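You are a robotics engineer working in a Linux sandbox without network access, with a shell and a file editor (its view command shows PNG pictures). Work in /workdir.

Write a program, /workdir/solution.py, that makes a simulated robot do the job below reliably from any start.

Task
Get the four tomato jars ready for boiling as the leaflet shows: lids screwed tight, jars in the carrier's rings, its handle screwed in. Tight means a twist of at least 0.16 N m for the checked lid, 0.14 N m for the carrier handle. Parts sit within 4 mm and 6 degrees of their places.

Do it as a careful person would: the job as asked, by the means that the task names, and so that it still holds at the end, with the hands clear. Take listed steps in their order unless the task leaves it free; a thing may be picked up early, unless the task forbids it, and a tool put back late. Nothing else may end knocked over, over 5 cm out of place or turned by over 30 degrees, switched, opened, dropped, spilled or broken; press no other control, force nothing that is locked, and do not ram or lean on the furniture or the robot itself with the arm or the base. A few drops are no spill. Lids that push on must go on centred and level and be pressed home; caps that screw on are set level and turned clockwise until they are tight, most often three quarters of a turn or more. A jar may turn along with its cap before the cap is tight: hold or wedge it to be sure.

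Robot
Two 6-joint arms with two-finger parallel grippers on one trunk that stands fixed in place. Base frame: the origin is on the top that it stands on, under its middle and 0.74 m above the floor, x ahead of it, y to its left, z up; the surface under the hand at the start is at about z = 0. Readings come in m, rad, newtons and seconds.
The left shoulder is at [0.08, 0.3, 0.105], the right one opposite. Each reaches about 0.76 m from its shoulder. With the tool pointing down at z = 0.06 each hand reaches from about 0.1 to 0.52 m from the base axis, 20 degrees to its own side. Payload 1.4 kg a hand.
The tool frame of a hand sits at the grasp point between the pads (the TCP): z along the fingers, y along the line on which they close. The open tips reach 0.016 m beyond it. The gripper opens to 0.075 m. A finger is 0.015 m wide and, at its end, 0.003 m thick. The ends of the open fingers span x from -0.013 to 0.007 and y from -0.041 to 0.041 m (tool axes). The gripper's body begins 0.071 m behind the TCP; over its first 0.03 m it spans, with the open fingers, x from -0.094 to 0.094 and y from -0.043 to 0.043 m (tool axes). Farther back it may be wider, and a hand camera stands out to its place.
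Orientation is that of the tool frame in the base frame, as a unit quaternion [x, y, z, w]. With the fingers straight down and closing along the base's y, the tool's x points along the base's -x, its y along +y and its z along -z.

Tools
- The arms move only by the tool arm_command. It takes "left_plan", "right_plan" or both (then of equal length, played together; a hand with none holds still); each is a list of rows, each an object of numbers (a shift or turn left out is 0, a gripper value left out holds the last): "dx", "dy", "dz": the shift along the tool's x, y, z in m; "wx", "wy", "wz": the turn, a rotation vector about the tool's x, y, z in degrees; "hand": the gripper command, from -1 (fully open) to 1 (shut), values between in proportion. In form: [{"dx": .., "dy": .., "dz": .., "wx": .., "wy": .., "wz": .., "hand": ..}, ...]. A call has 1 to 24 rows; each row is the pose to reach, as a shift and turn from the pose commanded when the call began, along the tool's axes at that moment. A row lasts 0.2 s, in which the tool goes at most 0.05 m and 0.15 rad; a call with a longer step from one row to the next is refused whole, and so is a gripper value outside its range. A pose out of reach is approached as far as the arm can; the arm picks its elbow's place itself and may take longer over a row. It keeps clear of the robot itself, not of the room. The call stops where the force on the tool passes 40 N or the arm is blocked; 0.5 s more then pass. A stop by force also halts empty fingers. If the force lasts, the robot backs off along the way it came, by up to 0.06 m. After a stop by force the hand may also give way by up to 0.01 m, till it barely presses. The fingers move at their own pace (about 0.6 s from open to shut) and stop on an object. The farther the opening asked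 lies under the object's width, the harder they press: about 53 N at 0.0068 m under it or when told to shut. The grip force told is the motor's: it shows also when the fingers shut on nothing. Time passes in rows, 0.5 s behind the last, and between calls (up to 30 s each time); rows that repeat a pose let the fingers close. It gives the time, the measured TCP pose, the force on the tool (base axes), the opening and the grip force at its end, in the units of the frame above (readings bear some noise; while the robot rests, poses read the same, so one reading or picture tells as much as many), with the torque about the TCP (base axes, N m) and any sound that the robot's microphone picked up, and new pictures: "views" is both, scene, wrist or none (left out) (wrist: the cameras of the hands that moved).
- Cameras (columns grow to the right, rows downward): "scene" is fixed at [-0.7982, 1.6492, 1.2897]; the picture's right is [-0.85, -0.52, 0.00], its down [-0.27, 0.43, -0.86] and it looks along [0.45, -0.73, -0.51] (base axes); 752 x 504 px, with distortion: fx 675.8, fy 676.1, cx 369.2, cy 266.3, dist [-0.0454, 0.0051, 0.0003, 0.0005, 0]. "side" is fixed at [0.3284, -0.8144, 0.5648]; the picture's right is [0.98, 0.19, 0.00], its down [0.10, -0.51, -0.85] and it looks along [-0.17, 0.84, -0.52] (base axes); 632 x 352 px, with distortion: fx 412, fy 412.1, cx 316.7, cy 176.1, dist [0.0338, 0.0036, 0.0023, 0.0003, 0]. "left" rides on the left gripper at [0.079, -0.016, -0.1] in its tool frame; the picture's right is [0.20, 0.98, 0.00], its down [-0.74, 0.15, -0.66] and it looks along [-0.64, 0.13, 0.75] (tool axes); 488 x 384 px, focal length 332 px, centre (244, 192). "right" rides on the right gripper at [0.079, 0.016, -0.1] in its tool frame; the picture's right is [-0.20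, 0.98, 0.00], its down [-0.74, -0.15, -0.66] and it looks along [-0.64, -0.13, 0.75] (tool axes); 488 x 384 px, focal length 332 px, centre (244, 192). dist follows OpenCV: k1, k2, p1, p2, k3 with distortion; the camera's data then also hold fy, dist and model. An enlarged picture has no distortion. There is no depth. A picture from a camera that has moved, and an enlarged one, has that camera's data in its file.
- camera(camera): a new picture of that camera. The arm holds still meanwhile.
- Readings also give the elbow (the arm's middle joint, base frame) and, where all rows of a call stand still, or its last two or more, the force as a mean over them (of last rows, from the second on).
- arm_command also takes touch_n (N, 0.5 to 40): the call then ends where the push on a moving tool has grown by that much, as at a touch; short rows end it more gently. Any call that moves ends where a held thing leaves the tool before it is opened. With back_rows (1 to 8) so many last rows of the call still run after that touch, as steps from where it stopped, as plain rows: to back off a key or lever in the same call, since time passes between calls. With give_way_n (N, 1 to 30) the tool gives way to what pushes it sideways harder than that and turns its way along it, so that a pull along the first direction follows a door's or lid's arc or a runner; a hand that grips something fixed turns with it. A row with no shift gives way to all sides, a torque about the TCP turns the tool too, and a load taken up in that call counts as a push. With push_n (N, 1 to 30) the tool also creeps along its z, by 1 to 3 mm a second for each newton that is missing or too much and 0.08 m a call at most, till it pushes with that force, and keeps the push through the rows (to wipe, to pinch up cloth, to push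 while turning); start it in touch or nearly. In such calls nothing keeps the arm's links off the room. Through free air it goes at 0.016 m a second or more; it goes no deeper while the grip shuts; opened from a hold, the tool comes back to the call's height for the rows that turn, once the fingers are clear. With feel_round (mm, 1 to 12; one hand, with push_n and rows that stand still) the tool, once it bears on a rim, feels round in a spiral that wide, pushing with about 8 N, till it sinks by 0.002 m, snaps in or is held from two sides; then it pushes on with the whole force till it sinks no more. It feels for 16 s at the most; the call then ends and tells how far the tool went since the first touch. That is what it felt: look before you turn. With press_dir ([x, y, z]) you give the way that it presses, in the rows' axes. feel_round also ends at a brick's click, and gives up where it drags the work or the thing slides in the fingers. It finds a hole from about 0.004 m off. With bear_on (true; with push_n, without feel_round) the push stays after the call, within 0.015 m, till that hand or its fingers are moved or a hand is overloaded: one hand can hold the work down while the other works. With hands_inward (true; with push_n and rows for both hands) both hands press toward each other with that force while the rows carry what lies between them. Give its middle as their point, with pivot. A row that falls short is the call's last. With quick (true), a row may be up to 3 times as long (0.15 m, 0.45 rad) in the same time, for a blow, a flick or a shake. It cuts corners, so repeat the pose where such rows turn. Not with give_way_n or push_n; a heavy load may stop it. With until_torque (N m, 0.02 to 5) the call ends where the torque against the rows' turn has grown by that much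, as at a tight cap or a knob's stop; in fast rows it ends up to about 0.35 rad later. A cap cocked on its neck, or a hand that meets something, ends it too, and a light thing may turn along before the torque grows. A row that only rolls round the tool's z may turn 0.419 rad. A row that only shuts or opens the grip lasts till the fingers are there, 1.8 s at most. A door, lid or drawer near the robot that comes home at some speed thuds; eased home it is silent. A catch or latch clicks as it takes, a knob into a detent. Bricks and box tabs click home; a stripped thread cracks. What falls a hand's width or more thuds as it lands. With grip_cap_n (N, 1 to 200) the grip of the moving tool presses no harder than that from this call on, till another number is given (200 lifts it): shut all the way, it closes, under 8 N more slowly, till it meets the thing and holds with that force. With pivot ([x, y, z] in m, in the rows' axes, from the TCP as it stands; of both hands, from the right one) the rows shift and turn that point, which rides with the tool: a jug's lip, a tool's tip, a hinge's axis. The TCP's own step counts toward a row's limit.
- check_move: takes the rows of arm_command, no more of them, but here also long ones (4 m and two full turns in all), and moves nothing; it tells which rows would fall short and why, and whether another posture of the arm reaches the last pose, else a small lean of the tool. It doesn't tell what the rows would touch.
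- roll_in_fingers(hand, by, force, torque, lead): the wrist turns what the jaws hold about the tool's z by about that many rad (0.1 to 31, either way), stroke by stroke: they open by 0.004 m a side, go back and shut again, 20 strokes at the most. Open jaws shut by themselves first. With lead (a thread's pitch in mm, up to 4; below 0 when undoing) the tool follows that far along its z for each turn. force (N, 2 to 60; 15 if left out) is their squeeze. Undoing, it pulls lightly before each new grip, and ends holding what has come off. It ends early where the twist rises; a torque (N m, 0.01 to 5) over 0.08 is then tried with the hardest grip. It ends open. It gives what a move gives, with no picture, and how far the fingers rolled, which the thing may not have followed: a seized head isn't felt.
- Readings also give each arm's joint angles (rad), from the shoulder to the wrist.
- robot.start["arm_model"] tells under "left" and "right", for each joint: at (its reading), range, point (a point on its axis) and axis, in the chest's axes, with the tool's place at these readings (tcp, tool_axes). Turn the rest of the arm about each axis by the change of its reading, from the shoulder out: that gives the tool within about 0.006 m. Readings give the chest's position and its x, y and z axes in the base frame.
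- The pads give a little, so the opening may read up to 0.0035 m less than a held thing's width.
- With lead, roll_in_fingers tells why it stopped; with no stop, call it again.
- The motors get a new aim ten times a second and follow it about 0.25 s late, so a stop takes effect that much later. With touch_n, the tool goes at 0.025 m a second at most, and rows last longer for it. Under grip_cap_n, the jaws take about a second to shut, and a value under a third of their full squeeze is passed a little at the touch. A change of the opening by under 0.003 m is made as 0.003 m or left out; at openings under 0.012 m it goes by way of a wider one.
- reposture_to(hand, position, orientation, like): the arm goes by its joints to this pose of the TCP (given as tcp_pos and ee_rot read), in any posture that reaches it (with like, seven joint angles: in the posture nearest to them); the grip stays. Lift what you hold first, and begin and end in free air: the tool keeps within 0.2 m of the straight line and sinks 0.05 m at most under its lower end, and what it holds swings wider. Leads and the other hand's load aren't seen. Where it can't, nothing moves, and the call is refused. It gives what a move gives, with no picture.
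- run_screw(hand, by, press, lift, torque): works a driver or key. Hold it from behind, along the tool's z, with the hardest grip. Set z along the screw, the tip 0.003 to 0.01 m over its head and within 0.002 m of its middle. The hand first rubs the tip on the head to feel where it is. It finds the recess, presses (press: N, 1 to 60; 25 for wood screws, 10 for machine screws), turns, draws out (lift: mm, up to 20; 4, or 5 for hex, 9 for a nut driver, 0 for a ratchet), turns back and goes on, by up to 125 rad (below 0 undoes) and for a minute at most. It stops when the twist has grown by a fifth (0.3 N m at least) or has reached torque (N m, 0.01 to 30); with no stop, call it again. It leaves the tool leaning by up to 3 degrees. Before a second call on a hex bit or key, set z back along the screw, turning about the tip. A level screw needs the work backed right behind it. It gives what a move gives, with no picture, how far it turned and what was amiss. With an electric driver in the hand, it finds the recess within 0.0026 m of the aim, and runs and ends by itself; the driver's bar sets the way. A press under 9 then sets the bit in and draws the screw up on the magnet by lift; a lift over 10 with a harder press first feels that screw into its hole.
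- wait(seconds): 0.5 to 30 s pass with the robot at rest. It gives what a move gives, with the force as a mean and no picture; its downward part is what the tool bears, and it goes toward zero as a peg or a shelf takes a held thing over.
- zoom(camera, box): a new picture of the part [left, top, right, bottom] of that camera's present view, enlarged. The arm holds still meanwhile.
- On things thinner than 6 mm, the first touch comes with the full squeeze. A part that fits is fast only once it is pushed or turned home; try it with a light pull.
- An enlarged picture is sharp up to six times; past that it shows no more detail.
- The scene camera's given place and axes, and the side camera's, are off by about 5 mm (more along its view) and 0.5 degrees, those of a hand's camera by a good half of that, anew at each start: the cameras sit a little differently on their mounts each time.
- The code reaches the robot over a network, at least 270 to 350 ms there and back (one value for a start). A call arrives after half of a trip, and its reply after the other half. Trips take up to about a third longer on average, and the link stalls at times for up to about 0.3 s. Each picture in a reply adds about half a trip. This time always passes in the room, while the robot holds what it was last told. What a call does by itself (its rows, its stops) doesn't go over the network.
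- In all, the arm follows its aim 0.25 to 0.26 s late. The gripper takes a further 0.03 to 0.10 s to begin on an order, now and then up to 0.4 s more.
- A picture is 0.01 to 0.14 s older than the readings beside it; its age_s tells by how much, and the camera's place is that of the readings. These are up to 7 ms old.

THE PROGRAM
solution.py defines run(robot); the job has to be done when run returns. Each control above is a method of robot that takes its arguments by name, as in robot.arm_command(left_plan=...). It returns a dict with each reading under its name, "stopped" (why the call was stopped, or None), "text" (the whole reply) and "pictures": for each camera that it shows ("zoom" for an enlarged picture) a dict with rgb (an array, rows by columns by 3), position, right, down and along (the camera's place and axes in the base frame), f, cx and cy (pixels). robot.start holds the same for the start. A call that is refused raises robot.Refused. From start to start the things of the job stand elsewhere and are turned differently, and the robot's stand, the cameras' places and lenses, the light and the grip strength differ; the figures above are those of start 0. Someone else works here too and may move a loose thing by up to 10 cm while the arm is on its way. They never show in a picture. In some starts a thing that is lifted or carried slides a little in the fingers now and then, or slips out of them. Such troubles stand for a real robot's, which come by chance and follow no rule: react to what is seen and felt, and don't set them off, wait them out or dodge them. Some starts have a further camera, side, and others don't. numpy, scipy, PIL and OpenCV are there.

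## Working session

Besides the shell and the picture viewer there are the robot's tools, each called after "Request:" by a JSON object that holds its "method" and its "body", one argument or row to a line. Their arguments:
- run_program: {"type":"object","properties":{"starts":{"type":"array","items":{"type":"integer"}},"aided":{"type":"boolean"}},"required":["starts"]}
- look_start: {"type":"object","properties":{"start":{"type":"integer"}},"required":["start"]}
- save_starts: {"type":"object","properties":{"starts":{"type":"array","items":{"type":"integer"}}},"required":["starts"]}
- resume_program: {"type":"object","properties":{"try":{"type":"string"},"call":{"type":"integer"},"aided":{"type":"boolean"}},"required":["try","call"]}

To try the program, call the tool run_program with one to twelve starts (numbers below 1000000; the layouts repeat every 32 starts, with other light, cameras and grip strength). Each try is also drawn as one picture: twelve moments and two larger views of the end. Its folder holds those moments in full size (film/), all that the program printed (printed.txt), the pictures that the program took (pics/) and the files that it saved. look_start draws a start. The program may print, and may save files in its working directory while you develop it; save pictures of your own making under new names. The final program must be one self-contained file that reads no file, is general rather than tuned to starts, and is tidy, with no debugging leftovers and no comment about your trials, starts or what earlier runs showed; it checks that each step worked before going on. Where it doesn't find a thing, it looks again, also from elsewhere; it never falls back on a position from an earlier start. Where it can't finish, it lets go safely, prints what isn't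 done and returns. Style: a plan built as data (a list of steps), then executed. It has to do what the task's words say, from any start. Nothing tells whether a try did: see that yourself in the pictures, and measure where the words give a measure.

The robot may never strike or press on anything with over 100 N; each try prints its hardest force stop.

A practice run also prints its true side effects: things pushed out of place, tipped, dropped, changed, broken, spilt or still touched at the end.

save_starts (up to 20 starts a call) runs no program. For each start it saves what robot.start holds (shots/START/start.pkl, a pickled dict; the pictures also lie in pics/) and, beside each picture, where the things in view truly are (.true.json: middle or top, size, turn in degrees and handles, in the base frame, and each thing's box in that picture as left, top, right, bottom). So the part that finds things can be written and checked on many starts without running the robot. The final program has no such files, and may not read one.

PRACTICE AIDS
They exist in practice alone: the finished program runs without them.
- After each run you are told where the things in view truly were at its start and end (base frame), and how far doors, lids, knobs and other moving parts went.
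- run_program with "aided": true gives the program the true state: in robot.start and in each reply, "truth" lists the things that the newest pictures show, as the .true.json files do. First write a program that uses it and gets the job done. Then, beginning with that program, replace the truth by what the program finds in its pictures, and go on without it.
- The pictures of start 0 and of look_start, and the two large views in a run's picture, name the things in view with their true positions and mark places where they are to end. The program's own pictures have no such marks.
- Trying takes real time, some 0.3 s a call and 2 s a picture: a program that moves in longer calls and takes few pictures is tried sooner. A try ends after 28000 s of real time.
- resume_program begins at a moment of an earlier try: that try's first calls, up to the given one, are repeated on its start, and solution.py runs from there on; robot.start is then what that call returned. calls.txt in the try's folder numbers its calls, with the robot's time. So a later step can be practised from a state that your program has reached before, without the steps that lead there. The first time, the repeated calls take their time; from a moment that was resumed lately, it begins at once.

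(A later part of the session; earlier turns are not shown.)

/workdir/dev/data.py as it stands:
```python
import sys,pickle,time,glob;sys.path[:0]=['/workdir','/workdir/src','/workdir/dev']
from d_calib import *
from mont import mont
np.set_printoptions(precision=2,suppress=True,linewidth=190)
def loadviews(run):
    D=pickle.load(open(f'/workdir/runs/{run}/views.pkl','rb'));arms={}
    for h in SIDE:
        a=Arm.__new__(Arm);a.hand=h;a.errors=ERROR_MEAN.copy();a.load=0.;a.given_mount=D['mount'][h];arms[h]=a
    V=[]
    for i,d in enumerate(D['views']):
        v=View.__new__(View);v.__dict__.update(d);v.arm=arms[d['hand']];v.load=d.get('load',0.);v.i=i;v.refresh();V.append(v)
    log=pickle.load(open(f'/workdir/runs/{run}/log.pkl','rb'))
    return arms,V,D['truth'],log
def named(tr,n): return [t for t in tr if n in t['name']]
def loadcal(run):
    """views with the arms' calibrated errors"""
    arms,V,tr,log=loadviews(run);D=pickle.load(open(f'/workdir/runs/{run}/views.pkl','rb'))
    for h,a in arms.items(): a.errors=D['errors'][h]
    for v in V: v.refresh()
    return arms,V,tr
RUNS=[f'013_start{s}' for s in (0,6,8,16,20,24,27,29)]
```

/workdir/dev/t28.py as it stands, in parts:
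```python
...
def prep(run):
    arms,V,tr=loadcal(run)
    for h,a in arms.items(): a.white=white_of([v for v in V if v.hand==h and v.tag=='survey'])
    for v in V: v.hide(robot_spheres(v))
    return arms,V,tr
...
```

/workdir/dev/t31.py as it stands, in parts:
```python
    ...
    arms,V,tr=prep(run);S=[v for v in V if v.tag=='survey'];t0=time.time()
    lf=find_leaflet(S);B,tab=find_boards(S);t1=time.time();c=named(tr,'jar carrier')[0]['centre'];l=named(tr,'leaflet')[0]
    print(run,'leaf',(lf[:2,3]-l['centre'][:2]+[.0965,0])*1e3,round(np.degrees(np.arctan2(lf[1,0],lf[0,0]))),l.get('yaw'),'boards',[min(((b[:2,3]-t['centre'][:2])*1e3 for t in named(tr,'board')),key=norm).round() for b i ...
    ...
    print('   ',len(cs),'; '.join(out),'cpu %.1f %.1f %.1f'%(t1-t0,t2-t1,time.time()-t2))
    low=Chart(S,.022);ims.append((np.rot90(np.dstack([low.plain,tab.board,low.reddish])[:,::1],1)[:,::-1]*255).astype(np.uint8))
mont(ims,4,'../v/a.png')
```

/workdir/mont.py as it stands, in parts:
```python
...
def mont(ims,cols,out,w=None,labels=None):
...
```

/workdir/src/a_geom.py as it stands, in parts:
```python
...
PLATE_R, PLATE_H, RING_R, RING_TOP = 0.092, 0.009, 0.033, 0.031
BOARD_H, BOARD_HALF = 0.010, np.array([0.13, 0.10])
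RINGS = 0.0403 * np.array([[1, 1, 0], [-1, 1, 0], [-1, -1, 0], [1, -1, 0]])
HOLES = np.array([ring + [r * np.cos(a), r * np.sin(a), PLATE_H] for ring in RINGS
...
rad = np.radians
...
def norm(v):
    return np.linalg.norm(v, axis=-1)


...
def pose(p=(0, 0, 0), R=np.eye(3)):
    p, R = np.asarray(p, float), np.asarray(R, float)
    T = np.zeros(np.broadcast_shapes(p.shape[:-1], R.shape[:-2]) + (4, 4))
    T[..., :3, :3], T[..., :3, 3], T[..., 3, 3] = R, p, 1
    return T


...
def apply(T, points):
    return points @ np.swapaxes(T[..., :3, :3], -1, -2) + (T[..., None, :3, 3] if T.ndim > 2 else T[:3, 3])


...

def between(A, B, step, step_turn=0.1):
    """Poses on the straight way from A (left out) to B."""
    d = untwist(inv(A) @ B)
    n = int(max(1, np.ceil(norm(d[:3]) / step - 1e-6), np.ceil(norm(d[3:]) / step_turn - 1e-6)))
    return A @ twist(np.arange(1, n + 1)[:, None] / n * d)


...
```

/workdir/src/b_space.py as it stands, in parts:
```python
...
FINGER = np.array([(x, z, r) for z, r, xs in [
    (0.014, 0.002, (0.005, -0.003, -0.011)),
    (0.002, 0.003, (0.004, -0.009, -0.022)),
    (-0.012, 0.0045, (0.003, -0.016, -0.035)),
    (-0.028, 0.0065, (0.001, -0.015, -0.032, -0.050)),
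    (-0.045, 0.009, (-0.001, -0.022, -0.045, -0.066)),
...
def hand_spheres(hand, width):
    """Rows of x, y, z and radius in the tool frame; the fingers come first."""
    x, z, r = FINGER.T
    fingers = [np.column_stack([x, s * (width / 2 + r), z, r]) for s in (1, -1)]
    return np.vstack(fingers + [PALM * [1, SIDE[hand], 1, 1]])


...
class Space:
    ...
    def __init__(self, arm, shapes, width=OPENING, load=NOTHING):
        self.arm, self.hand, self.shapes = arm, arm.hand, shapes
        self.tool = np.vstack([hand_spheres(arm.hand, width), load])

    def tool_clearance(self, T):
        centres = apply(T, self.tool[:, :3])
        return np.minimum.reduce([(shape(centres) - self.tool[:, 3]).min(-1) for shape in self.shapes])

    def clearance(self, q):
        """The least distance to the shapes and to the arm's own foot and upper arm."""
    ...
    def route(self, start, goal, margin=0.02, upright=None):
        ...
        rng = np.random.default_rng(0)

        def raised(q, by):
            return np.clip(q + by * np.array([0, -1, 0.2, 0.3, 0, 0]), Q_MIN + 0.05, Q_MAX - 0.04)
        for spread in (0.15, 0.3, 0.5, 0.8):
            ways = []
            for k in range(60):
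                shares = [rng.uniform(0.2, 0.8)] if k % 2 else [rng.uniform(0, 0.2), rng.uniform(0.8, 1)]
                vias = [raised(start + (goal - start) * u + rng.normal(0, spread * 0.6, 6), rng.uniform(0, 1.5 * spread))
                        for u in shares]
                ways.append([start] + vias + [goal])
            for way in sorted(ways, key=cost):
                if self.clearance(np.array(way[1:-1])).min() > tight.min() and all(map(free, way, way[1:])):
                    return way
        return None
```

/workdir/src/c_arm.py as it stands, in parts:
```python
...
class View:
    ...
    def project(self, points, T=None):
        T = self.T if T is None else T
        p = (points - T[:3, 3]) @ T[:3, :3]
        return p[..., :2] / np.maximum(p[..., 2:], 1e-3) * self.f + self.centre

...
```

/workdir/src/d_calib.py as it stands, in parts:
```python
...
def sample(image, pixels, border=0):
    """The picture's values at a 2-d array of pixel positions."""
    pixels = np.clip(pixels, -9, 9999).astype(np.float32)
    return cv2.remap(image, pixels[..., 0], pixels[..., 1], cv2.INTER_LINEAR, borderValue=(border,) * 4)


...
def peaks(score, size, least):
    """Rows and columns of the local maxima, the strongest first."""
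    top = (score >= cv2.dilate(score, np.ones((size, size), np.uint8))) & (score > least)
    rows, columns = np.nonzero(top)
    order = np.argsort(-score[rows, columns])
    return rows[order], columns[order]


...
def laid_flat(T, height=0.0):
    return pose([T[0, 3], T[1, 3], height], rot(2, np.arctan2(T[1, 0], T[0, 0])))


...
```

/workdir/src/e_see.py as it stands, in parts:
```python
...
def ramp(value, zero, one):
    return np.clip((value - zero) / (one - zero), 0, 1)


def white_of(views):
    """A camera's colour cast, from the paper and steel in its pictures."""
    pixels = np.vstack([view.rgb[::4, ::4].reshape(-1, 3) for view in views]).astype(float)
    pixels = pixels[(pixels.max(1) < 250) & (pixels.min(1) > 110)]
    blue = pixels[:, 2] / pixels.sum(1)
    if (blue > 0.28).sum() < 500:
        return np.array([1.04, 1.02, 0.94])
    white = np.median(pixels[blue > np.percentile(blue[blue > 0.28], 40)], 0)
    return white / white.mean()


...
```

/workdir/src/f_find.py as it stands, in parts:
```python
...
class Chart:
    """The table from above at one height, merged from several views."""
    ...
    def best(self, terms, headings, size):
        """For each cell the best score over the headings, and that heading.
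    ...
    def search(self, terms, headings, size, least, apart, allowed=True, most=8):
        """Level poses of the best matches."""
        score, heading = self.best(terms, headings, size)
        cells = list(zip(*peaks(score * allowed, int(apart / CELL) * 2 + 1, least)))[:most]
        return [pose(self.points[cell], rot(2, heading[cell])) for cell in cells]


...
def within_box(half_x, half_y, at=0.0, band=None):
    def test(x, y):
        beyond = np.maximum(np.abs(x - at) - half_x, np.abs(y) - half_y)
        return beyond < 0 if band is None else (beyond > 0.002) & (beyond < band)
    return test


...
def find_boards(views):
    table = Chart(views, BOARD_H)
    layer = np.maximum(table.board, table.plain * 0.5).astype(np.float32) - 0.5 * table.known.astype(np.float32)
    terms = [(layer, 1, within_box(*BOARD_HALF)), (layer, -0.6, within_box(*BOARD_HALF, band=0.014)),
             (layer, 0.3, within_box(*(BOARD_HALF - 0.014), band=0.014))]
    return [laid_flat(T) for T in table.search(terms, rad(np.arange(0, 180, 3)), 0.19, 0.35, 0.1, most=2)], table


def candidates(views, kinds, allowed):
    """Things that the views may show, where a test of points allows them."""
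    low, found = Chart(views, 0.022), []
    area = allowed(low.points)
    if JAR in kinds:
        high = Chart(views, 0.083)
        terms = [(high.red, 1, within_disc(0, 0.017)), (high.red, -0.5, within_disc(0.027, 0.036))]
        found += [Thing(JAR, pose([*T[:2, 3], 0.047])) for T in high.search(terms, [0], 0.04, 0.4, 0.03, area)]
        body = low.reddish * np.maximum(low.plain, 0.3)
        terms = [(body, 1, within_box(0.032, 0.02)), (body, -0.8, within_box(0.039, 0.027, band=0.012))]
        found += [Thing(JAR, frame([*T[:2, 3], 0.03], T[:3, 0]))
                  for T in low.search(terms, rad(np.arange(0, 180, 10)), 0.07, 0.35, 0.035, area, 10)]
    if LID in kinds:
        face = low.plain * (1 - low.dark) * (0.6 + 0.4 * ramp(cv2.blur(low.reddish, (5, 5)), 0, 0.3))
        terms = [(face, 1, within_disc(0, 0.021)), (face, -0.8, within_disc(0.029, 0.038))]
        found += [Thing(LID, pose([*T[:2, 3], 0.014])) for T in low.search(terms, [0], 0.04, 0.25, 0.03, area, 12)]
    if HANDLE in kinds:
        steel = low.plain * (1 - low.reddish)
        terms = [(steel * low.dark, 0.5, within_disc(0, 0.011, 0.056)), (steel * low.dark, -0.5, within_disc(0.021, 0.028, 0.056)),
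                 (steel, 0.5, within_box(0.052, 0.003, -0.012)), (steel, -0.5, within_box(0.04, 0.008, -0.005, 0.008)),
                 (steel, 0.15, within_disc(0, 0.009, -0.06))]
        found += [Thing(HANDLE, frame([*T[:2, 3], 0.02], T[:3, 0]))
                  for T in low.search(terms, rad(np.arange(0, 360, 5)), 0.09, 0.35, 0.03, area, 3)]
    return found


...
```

View /workdir/v/a.png

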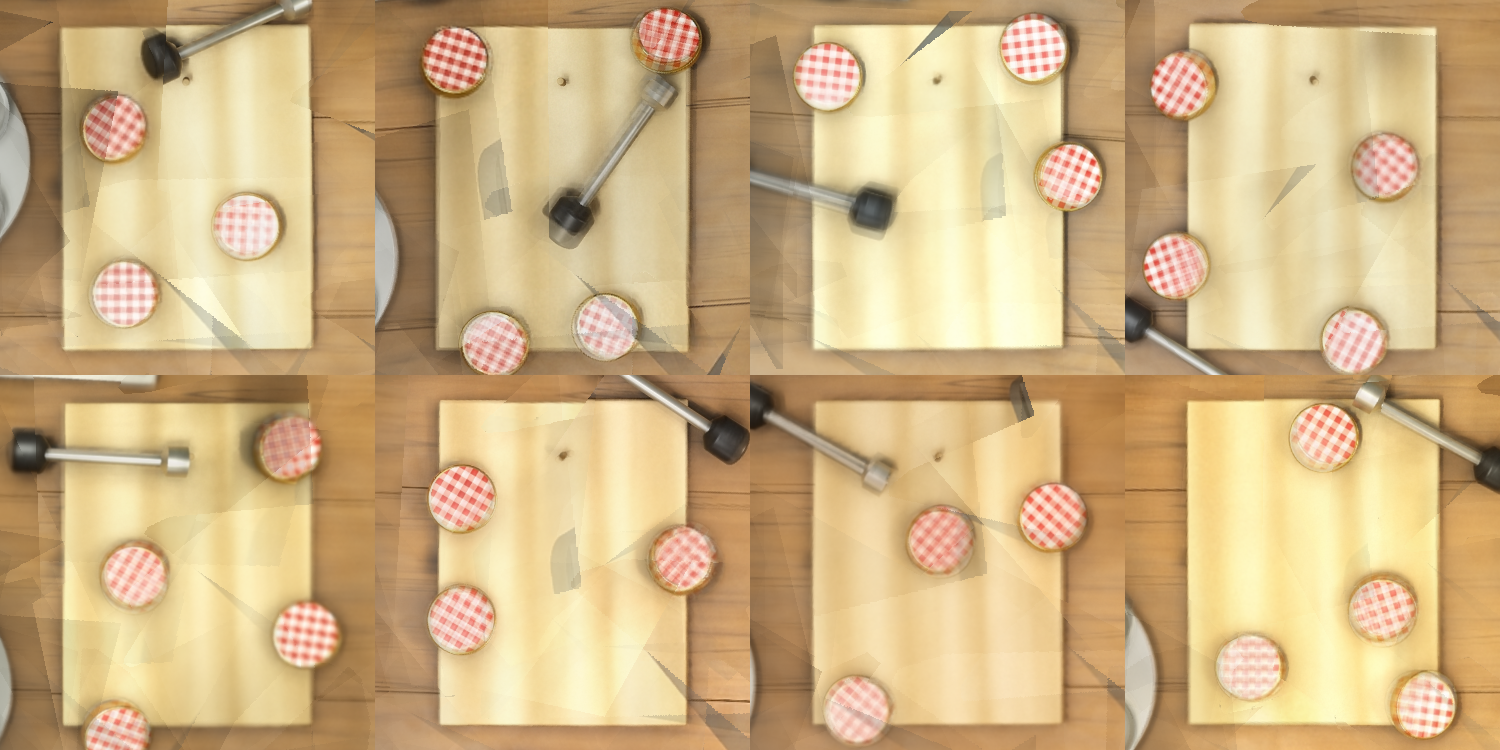

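```bash
cd /workdir/src && python3 - <<'E'
import re
def sub(f,a,b,n=1):
    s=open(f).read();assert s.count(a)>=1,(f,a);open(f,'w').write(s.replace(a,b) if n==0 else s.replace(a,b,n))
sub('a_geom.py','BOARD_H, BOARD_HALF = 0.010, np.array([0.13, 0.10])\n','BOARD_H, BOARD_HALF, PEG_AT = 0.010, np.array([0.13, 0.10]), 0.086\nTRIVET_H, TRIVET_HALF = 0.022, 0.083\n')
sub('a_geom.py','''def between(A, B''','''def raised(T, by):
    return pose(by * Z) @ T


def backed(T, by):
    return T @ pose(-by * Z)


def between(A, B''')
sub('b_space.py','''        self.tool = np.vstack([hand_spheres(arm.hand, width), load])
''','''        hand = hand_spheres(arm.hand, width)
        hand[2 * len(FINGER):, 3] += 0.004
        self.tool = np.vstack([hand, load])
''')
sub('b_space.py','def raised(q, by):','def lifted(q, by):')
sub('b_space.py','vias = [raised(','vias = [lifted(')
sub('b_space.py','''    def tool_clearance(self, T):
        centres = apply(T, self.tool[:, :3])
        return np.minimum.reduce([(shape(centres) - self.tool[:, 3]).min(-1) for shape in self.shapes])

''','')
sub('e_see.py','''    if (blue > 0.28).sum() < 500:
        return np.array([1.04, 1.02, 0.94])
    white = np.median(pixels[blue > np.percentile(blue[blue > 0.28], 40)], 0)
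    return white / white.mean()
''','''    white = np.array([1.04, 1.02, 0.94])
    if (blue > 0.28).sum() > 500:
        white = np.median(pixels[blue > np.percentile(blue[blue > 0.28], 40)], 0)
    r, g, b = (pixels / white).T
    wood = 3 * g - 2 * b - r > 0.05 * (r + g + b)
    if wood.sum() > 500:
        white[1] /= np.clip(np.percentile(((r + b) / (2 * g))[wood], 70), 0.95, 1.05)
    return white / white.mean()
''')
sub('e_see.py','''    pixels = pixels[(pixels.max(1) < 250) & (pixels.min(1) > 110)]
    blue = pixels[:, 2] / pixels.sum(1)
''','''    pixels = pixels[(pixels.max(1) < 250) & (pixels.min(1) > 25)]
    blue = pixels[:, 2] / pixels.sum(1) * (pixels.min(1) > 110)
''')
sub('e_see.py',"from the paper and steel in its pictures.","from the paper, the steel and the table's wood in its pictures.")
sub('f_find.py','0.09, 0.35, 0.03, area, 3)]','0.09, 0.2, 0.03, area, 4)]')
sub('f_find.py','''def candidates(''','''def find_trivet(views):
    table = Chart(views, TRIVET_H)
    iron = table.plain * ramp(table.dark, 0, 0.3)
    terms = [(iron, 1, within_box(0.02, TRIVET_HALF, 0.02)), (iron, -0.6, within_box(0.007, TRIVET_HALF, -0.007)),
             (iron, -0.4, lambda x, y: (np.abs(x - 0.02) < 0.02) & (np.abs(np.abs(y) - TRIVET_HALF - 0.007) < 0.007))]
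    found = table.search(terms, [0], 0.1, 0.45, 0.1, table.points[..., 0] > 0.35, most=1)
    return [laid_flat(T) for T in found]


def candidates(''')
sub('f_find.py','''    return [laid_flat(T) for T in table.search(terms, rad(np.arange(0, 180, 3)), 0.19, 0.35, 0.1, most=2)], table
''','''    return [laid_flat(T) for T in table.search(terms, rad(np.arange(-90, 90, 3)), 0.19, 0.35, 0.1, most=2)]
''')
E
cd ../dev && sed -i 's/B,tab=find_boards(S)/B=find_boards(S);tv=find_trivet(S);print("trivet",[(t[:2,3]-named(tr,"trivet")[0]["centre"][:2]+[.0825,0])*1e3 for t in tv] if named(tr,"trivet") else tv)/; s/tab.board/low.dark/' t31.py && python3 t31.py | cut -c1-420
```

```text
trivet [array([-12.5,  -4. ])]
013_start0 leaf [2.5 3. ] 0 -90.0 boards [array([-1.,  1.]), array([-1.,  2.])] [0, 3] [-86.0, -90.0]
    22 jar 3:0.75 e1; jar 2:0.35 e5; jar- 7:0.60 e6; jar- FALSE[0.44 0.38] 1:0.07; jar- FALSE[ 0.39 -0.18] 4:0.19; lid 7:0.85 e2; lid 3:0.64 e1; lid 4:0.82 e3; lid 3:0.57 e3; handle- 6:0.57 e3 cpu 1.4 1.8 0.9
trivet [array([-12.5,  -7. ])]
013_start6 leaf [ 2.5 -4. ] 1 -90.0 boards [array([0., 2.]), array([-2.,  1.])] [-3, 0] [-89.0, -94.0]
    25 jar 3:0.80 e6; jar 4:0.59 e3; jar- 8:0.57 e3; jar- FALSE[0.45 0.34] 1:0.06; jar- FALSE[ 0.46 -0.13] 2:0.11; jar- 0:0.00 e13; jar- FALSE[ 0.21 -0.17] 1:0.06; lid 4:0.71 e1; lid 7:0.90 e1; lid 4:0.66 e1; lid 4:0.72 e1; lid FALSE[0.43 0.34] 1:0.15; handle- 4:0.39 e1 cpu 1.4 1.8 1.0
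trivet [array([-9.5, -8. ])]
013_start8 leaf [2.5 2. ] 0 -90.0 boards [array([-1., -1.])] [3] [-97.0, -86.0]
    30 jar 4:0.63 e2; jar 4:0.84 e3; jar 2:0.44 e2; jar 2:0.23 e3; jar- FALSE[0.41 0.39] 3:0.32; jar- FALSE[ 0.45 -0.03] 3:0.14; jar- FALSE[ 0.45 -0.02] 2:0.09; jar- FALSE[ 0.45 -0.02] 2:0.09; jar- FALSE[ 0.48 -0.19] 3:0.20; lid 5:0.88 e5; lid 7:0.75 e3; lid 6:0.90 e1; lid 5:0.83 e3; lid FALSE[ 0.52 -0.06] 1:0.08; handle- 7:0.49 e5 cpu 1.4 1.8 1.6
trivet [array([ -9.5, -11. ])]
013_start16 leaf [2.5 2. ] 0 -90.0 boards [array([ 0., -1.]), array([1., 0.])] [0, 0] [-90.0, -90.0]
    27 jar 4:0.84 e2; jar 1:0.29 e4; jar- 3:0.66 e6; jar- FALSE[0.38 0.32] 1:0.07; jar- FALSE[0.27 0.28] 1:0.09; jar- FALSE[ 0.39 -0.02] 1:0.04; jar- FALSE[ 0.37 -0.19] 2:0.13; jar- FALSE[ 0.37 -0.19] 2:0.11; lid 8:0.89 e3; lid 6:0.88 e2; lid 4:0.67 e2; lid 7:0.75 e4; handle- 6:0.46 e1; handle- FALSE[0.02 0.42] 1:0.12 cpu 1.4 1.8 1.3
trivet [array([-9.5, -6. ])]
013_start20 leaf [0.5 5. ] -2 -92.0 boards [array([-1.,  2.])] [0] [-89.0, -90.0]
    27 jar 5:0.77 e1; jar- 5:0.51 e1; jar- 6:0.59 e2; jar- FALSE[ 0.27 -0.42] 2:0.19; lid 4:0.86 e1; lid 4:0.67 e2; lid 3:0.62 e4; lid 3:0.66 e3; lid FALSE[0.22 0.23] 1:0.12; handle- 6:0.49 e1 cpu 1.4 1.8 1.3
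trivet [array([-9.5, -8. ])]
013_start24 leaf [  2.5 -16. ] 2 None boards [array([-2.,  0.]), array([0., 2.])] [3, -6] [-88.0, -96.0]
    26 jar 4:0.86 e1; jar 4:0.86 e2; jar 3:0.54 e3; jar 1:0.28 e3; jar- FALSE[0.44 0.32] 1:0.07; lid 7:0.89 e3; lid 6:0.88 e3; lid 7:0.91 e3; lid 5:0.82 e2; lid- FALSE[0.22 0.38] 1:0.08; lid FALSE[ 0.52 -0.08] 1:0.07; handle- 5:0.56 e5 cpu 1.4 1.8 1.1
trivet [array([-12.5,  -8. ])]
013_start27 leaf [4.5 1. ] 0 -90.0 boards [array([-2., -2.]), array([1., 0.])] [0, 0] [-90.0, -90.0]
    28 jar 4:0.85 e4; jar 2:0.51 e5; jar 2:0.27 e4; jar- 5:0.69 e5; jar- FALSE[0.44 0.43] 1:0.08; jar- FALSE[ 0.38 -0.23] 3:0.15; jar- FALSE[ 0.37 -0.13] 2:0.12; jar- FALSE[ 0.37 -0.13] 2:0.12; lid 6:0.77 e2; lid 7:0.75 e2; lid 7:0.80 e2; lid 1:0.40 e8; handle- 7:0.47 e2; handle- FALSE[ 0.51 -0.01] 3:0.20 cpu 1.4 1.8 1.6
trivet []
013_start29 leaf [ 3.5 -6. ] 2 -88.0 boards [array([-2., -2.]), array([1., 0.])] [0, 0] [-90.0, -90.0]
    23 jar 4:0.73 e1; jar- FALSE[0.45 0.56] 3:0.57; jar- 5:0.40 e4; jar- 1:0.14 e2; jar- FALSE[0.36 0.38] 1:0.08; lid 6:0.88 e2; lid 6:0.76 e2; lid 4:0.82 e1; lid 2:0.45 e1; handle- 5:0.40 e2; handle- FALSE[ 0.12 -0.28] 1:0.20 cpu 1.4 1.8 0.9
```

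```bash
cd /workdir/dev && cat > t34.py <<'E'
from t28 import *
from f_find import *
ims=[]
for run in (RUNS[2],RUNS[4],RUNS[7]):
    arms,V,tr=prep(run);S=[v for v in V if v.tag=='survey'];t=Chart(S,.01);acc=0;w=0;print([a.white for a in arms.values()])
    for v in S:
        px=v.project(t.points);way=v.T[:3,3]-t.points;k=(sample(v.free,px)>250)*way[...,2]**2/norm(way)**4
        acc=acc+k[...,None]*sample(v.rgb,px)/v.arm.white;w=w+k
    c=acc/(w[...,None]+1e-6);r,g,b=np.moveaxis(c,-1,0);tot=r+g+b+25
    f=lambda a:np.ascontiguousarray(np.rot90(a,1)[:,::-1])
    ims+=[f(np.clip(c,0,255).astype(np.uint8)[...,::-1]),f(np.dstack([np.clip(128+(r-2*g+b)/tot*1600,0,255)]*3).astype(np.uint8)),f(np.dstack([t.board,t.plain,t.dark])*255).astype(np.uint8)]
mont(ims,3,'../v/a.png')
E
python3 t34.py
```

```text
[array([0.97, 1.02, 1.  ]), array([0.97, 1.03, 1.01])]
[array([1.03, 1.05, 0.92]), array([1.02, 1.03, 0.95])]
[array([1.1 , 1.03, 0.87]), array([1.06, 1.05, 0.89])]
```

View /workdir/v/a.png

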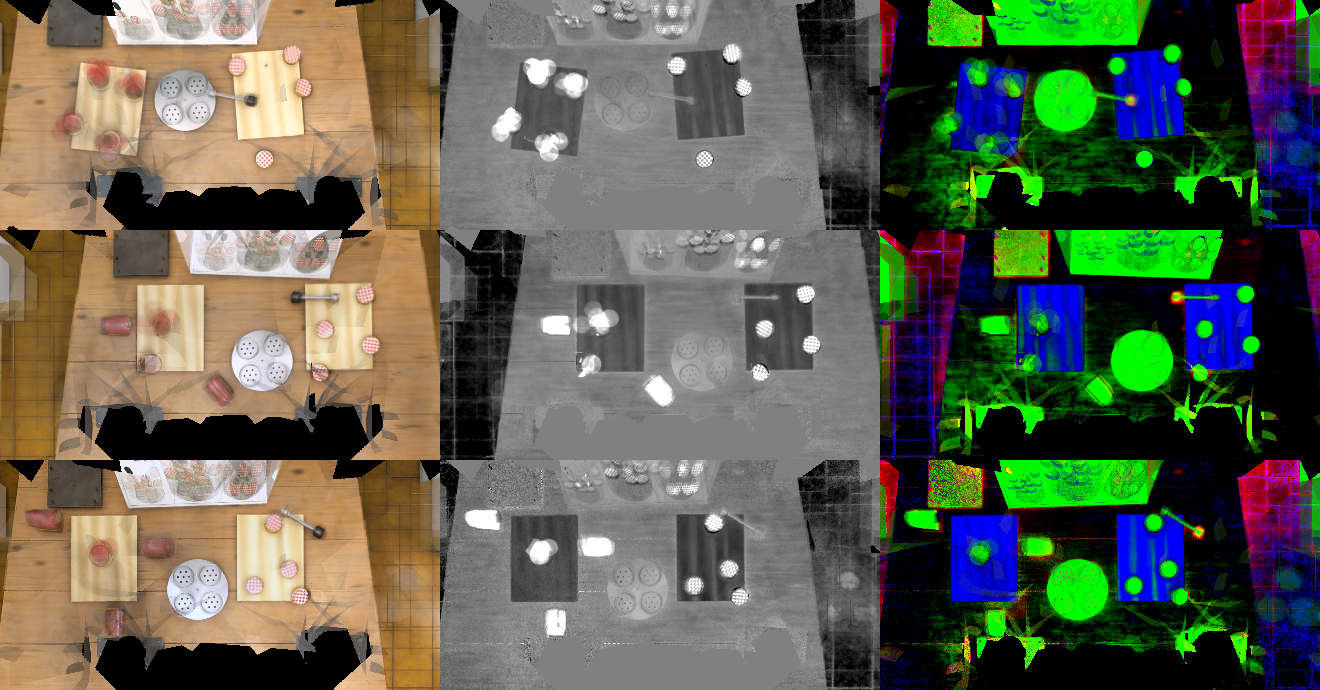

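```bash
cd /workdir/dev && cat > t35.py <<'E'
from t28 import *
from f_find import *
for run in RUNS:
    arms,V,tr=prep(run);S=[v for v in V if v.tag=='survey'];table=Chart(S,.01)
    layer = np.maximum(table.board, table.plain * 0.5).astype(np.float32) - 0.5 * table.known.astype(np.float32)
    terms = [(layer, 1, within_box(*BOARD_HALF)), (layer, -0.6, within_box(*BOARD_HALF, band=0.014)),(layer, 0.3, within_box(*(BOARD_HALF - 0.014), band=0.014))]
    sc,h=table.best(terms,rad(np.arange(-90,90,3)),.19)
    print(run,[(table.points[c][:2].round(2).tolist(),round(float(sc[c]),2)) for c in zip(*peaks(sc,67,.1))][:4])
E
python3 t35.py
```

```text
013_start0 [([0.34, -0.23], 0.56), ([0.33, 0.28], 0.49)]
013_start6 [([0.34, -0.21], 0.48), ([0.34, 0.28], 0.44)]
013_start8 [([0.34, -0.12], 0.49), ([0.3, 0.36], 0.26)]
013_start16 [([0.33, 0.38], 0.56), ([0.34, -0.12], 0.55)]
013_start20 [([0.34, -0.33], 0.59), ([0.34, 0.18], 0.35)]
013_start24 [([0.34, -0.13], 0.67), ([0.32, 0.4], 0.44)]
013_start27 [([0.33, 0.38], 0.47), ([0.34, -0.12], 0.39)]
013_start29 [([0.33, 0.38], 0.61), ([0.34, -0.12], 0.59)]
```

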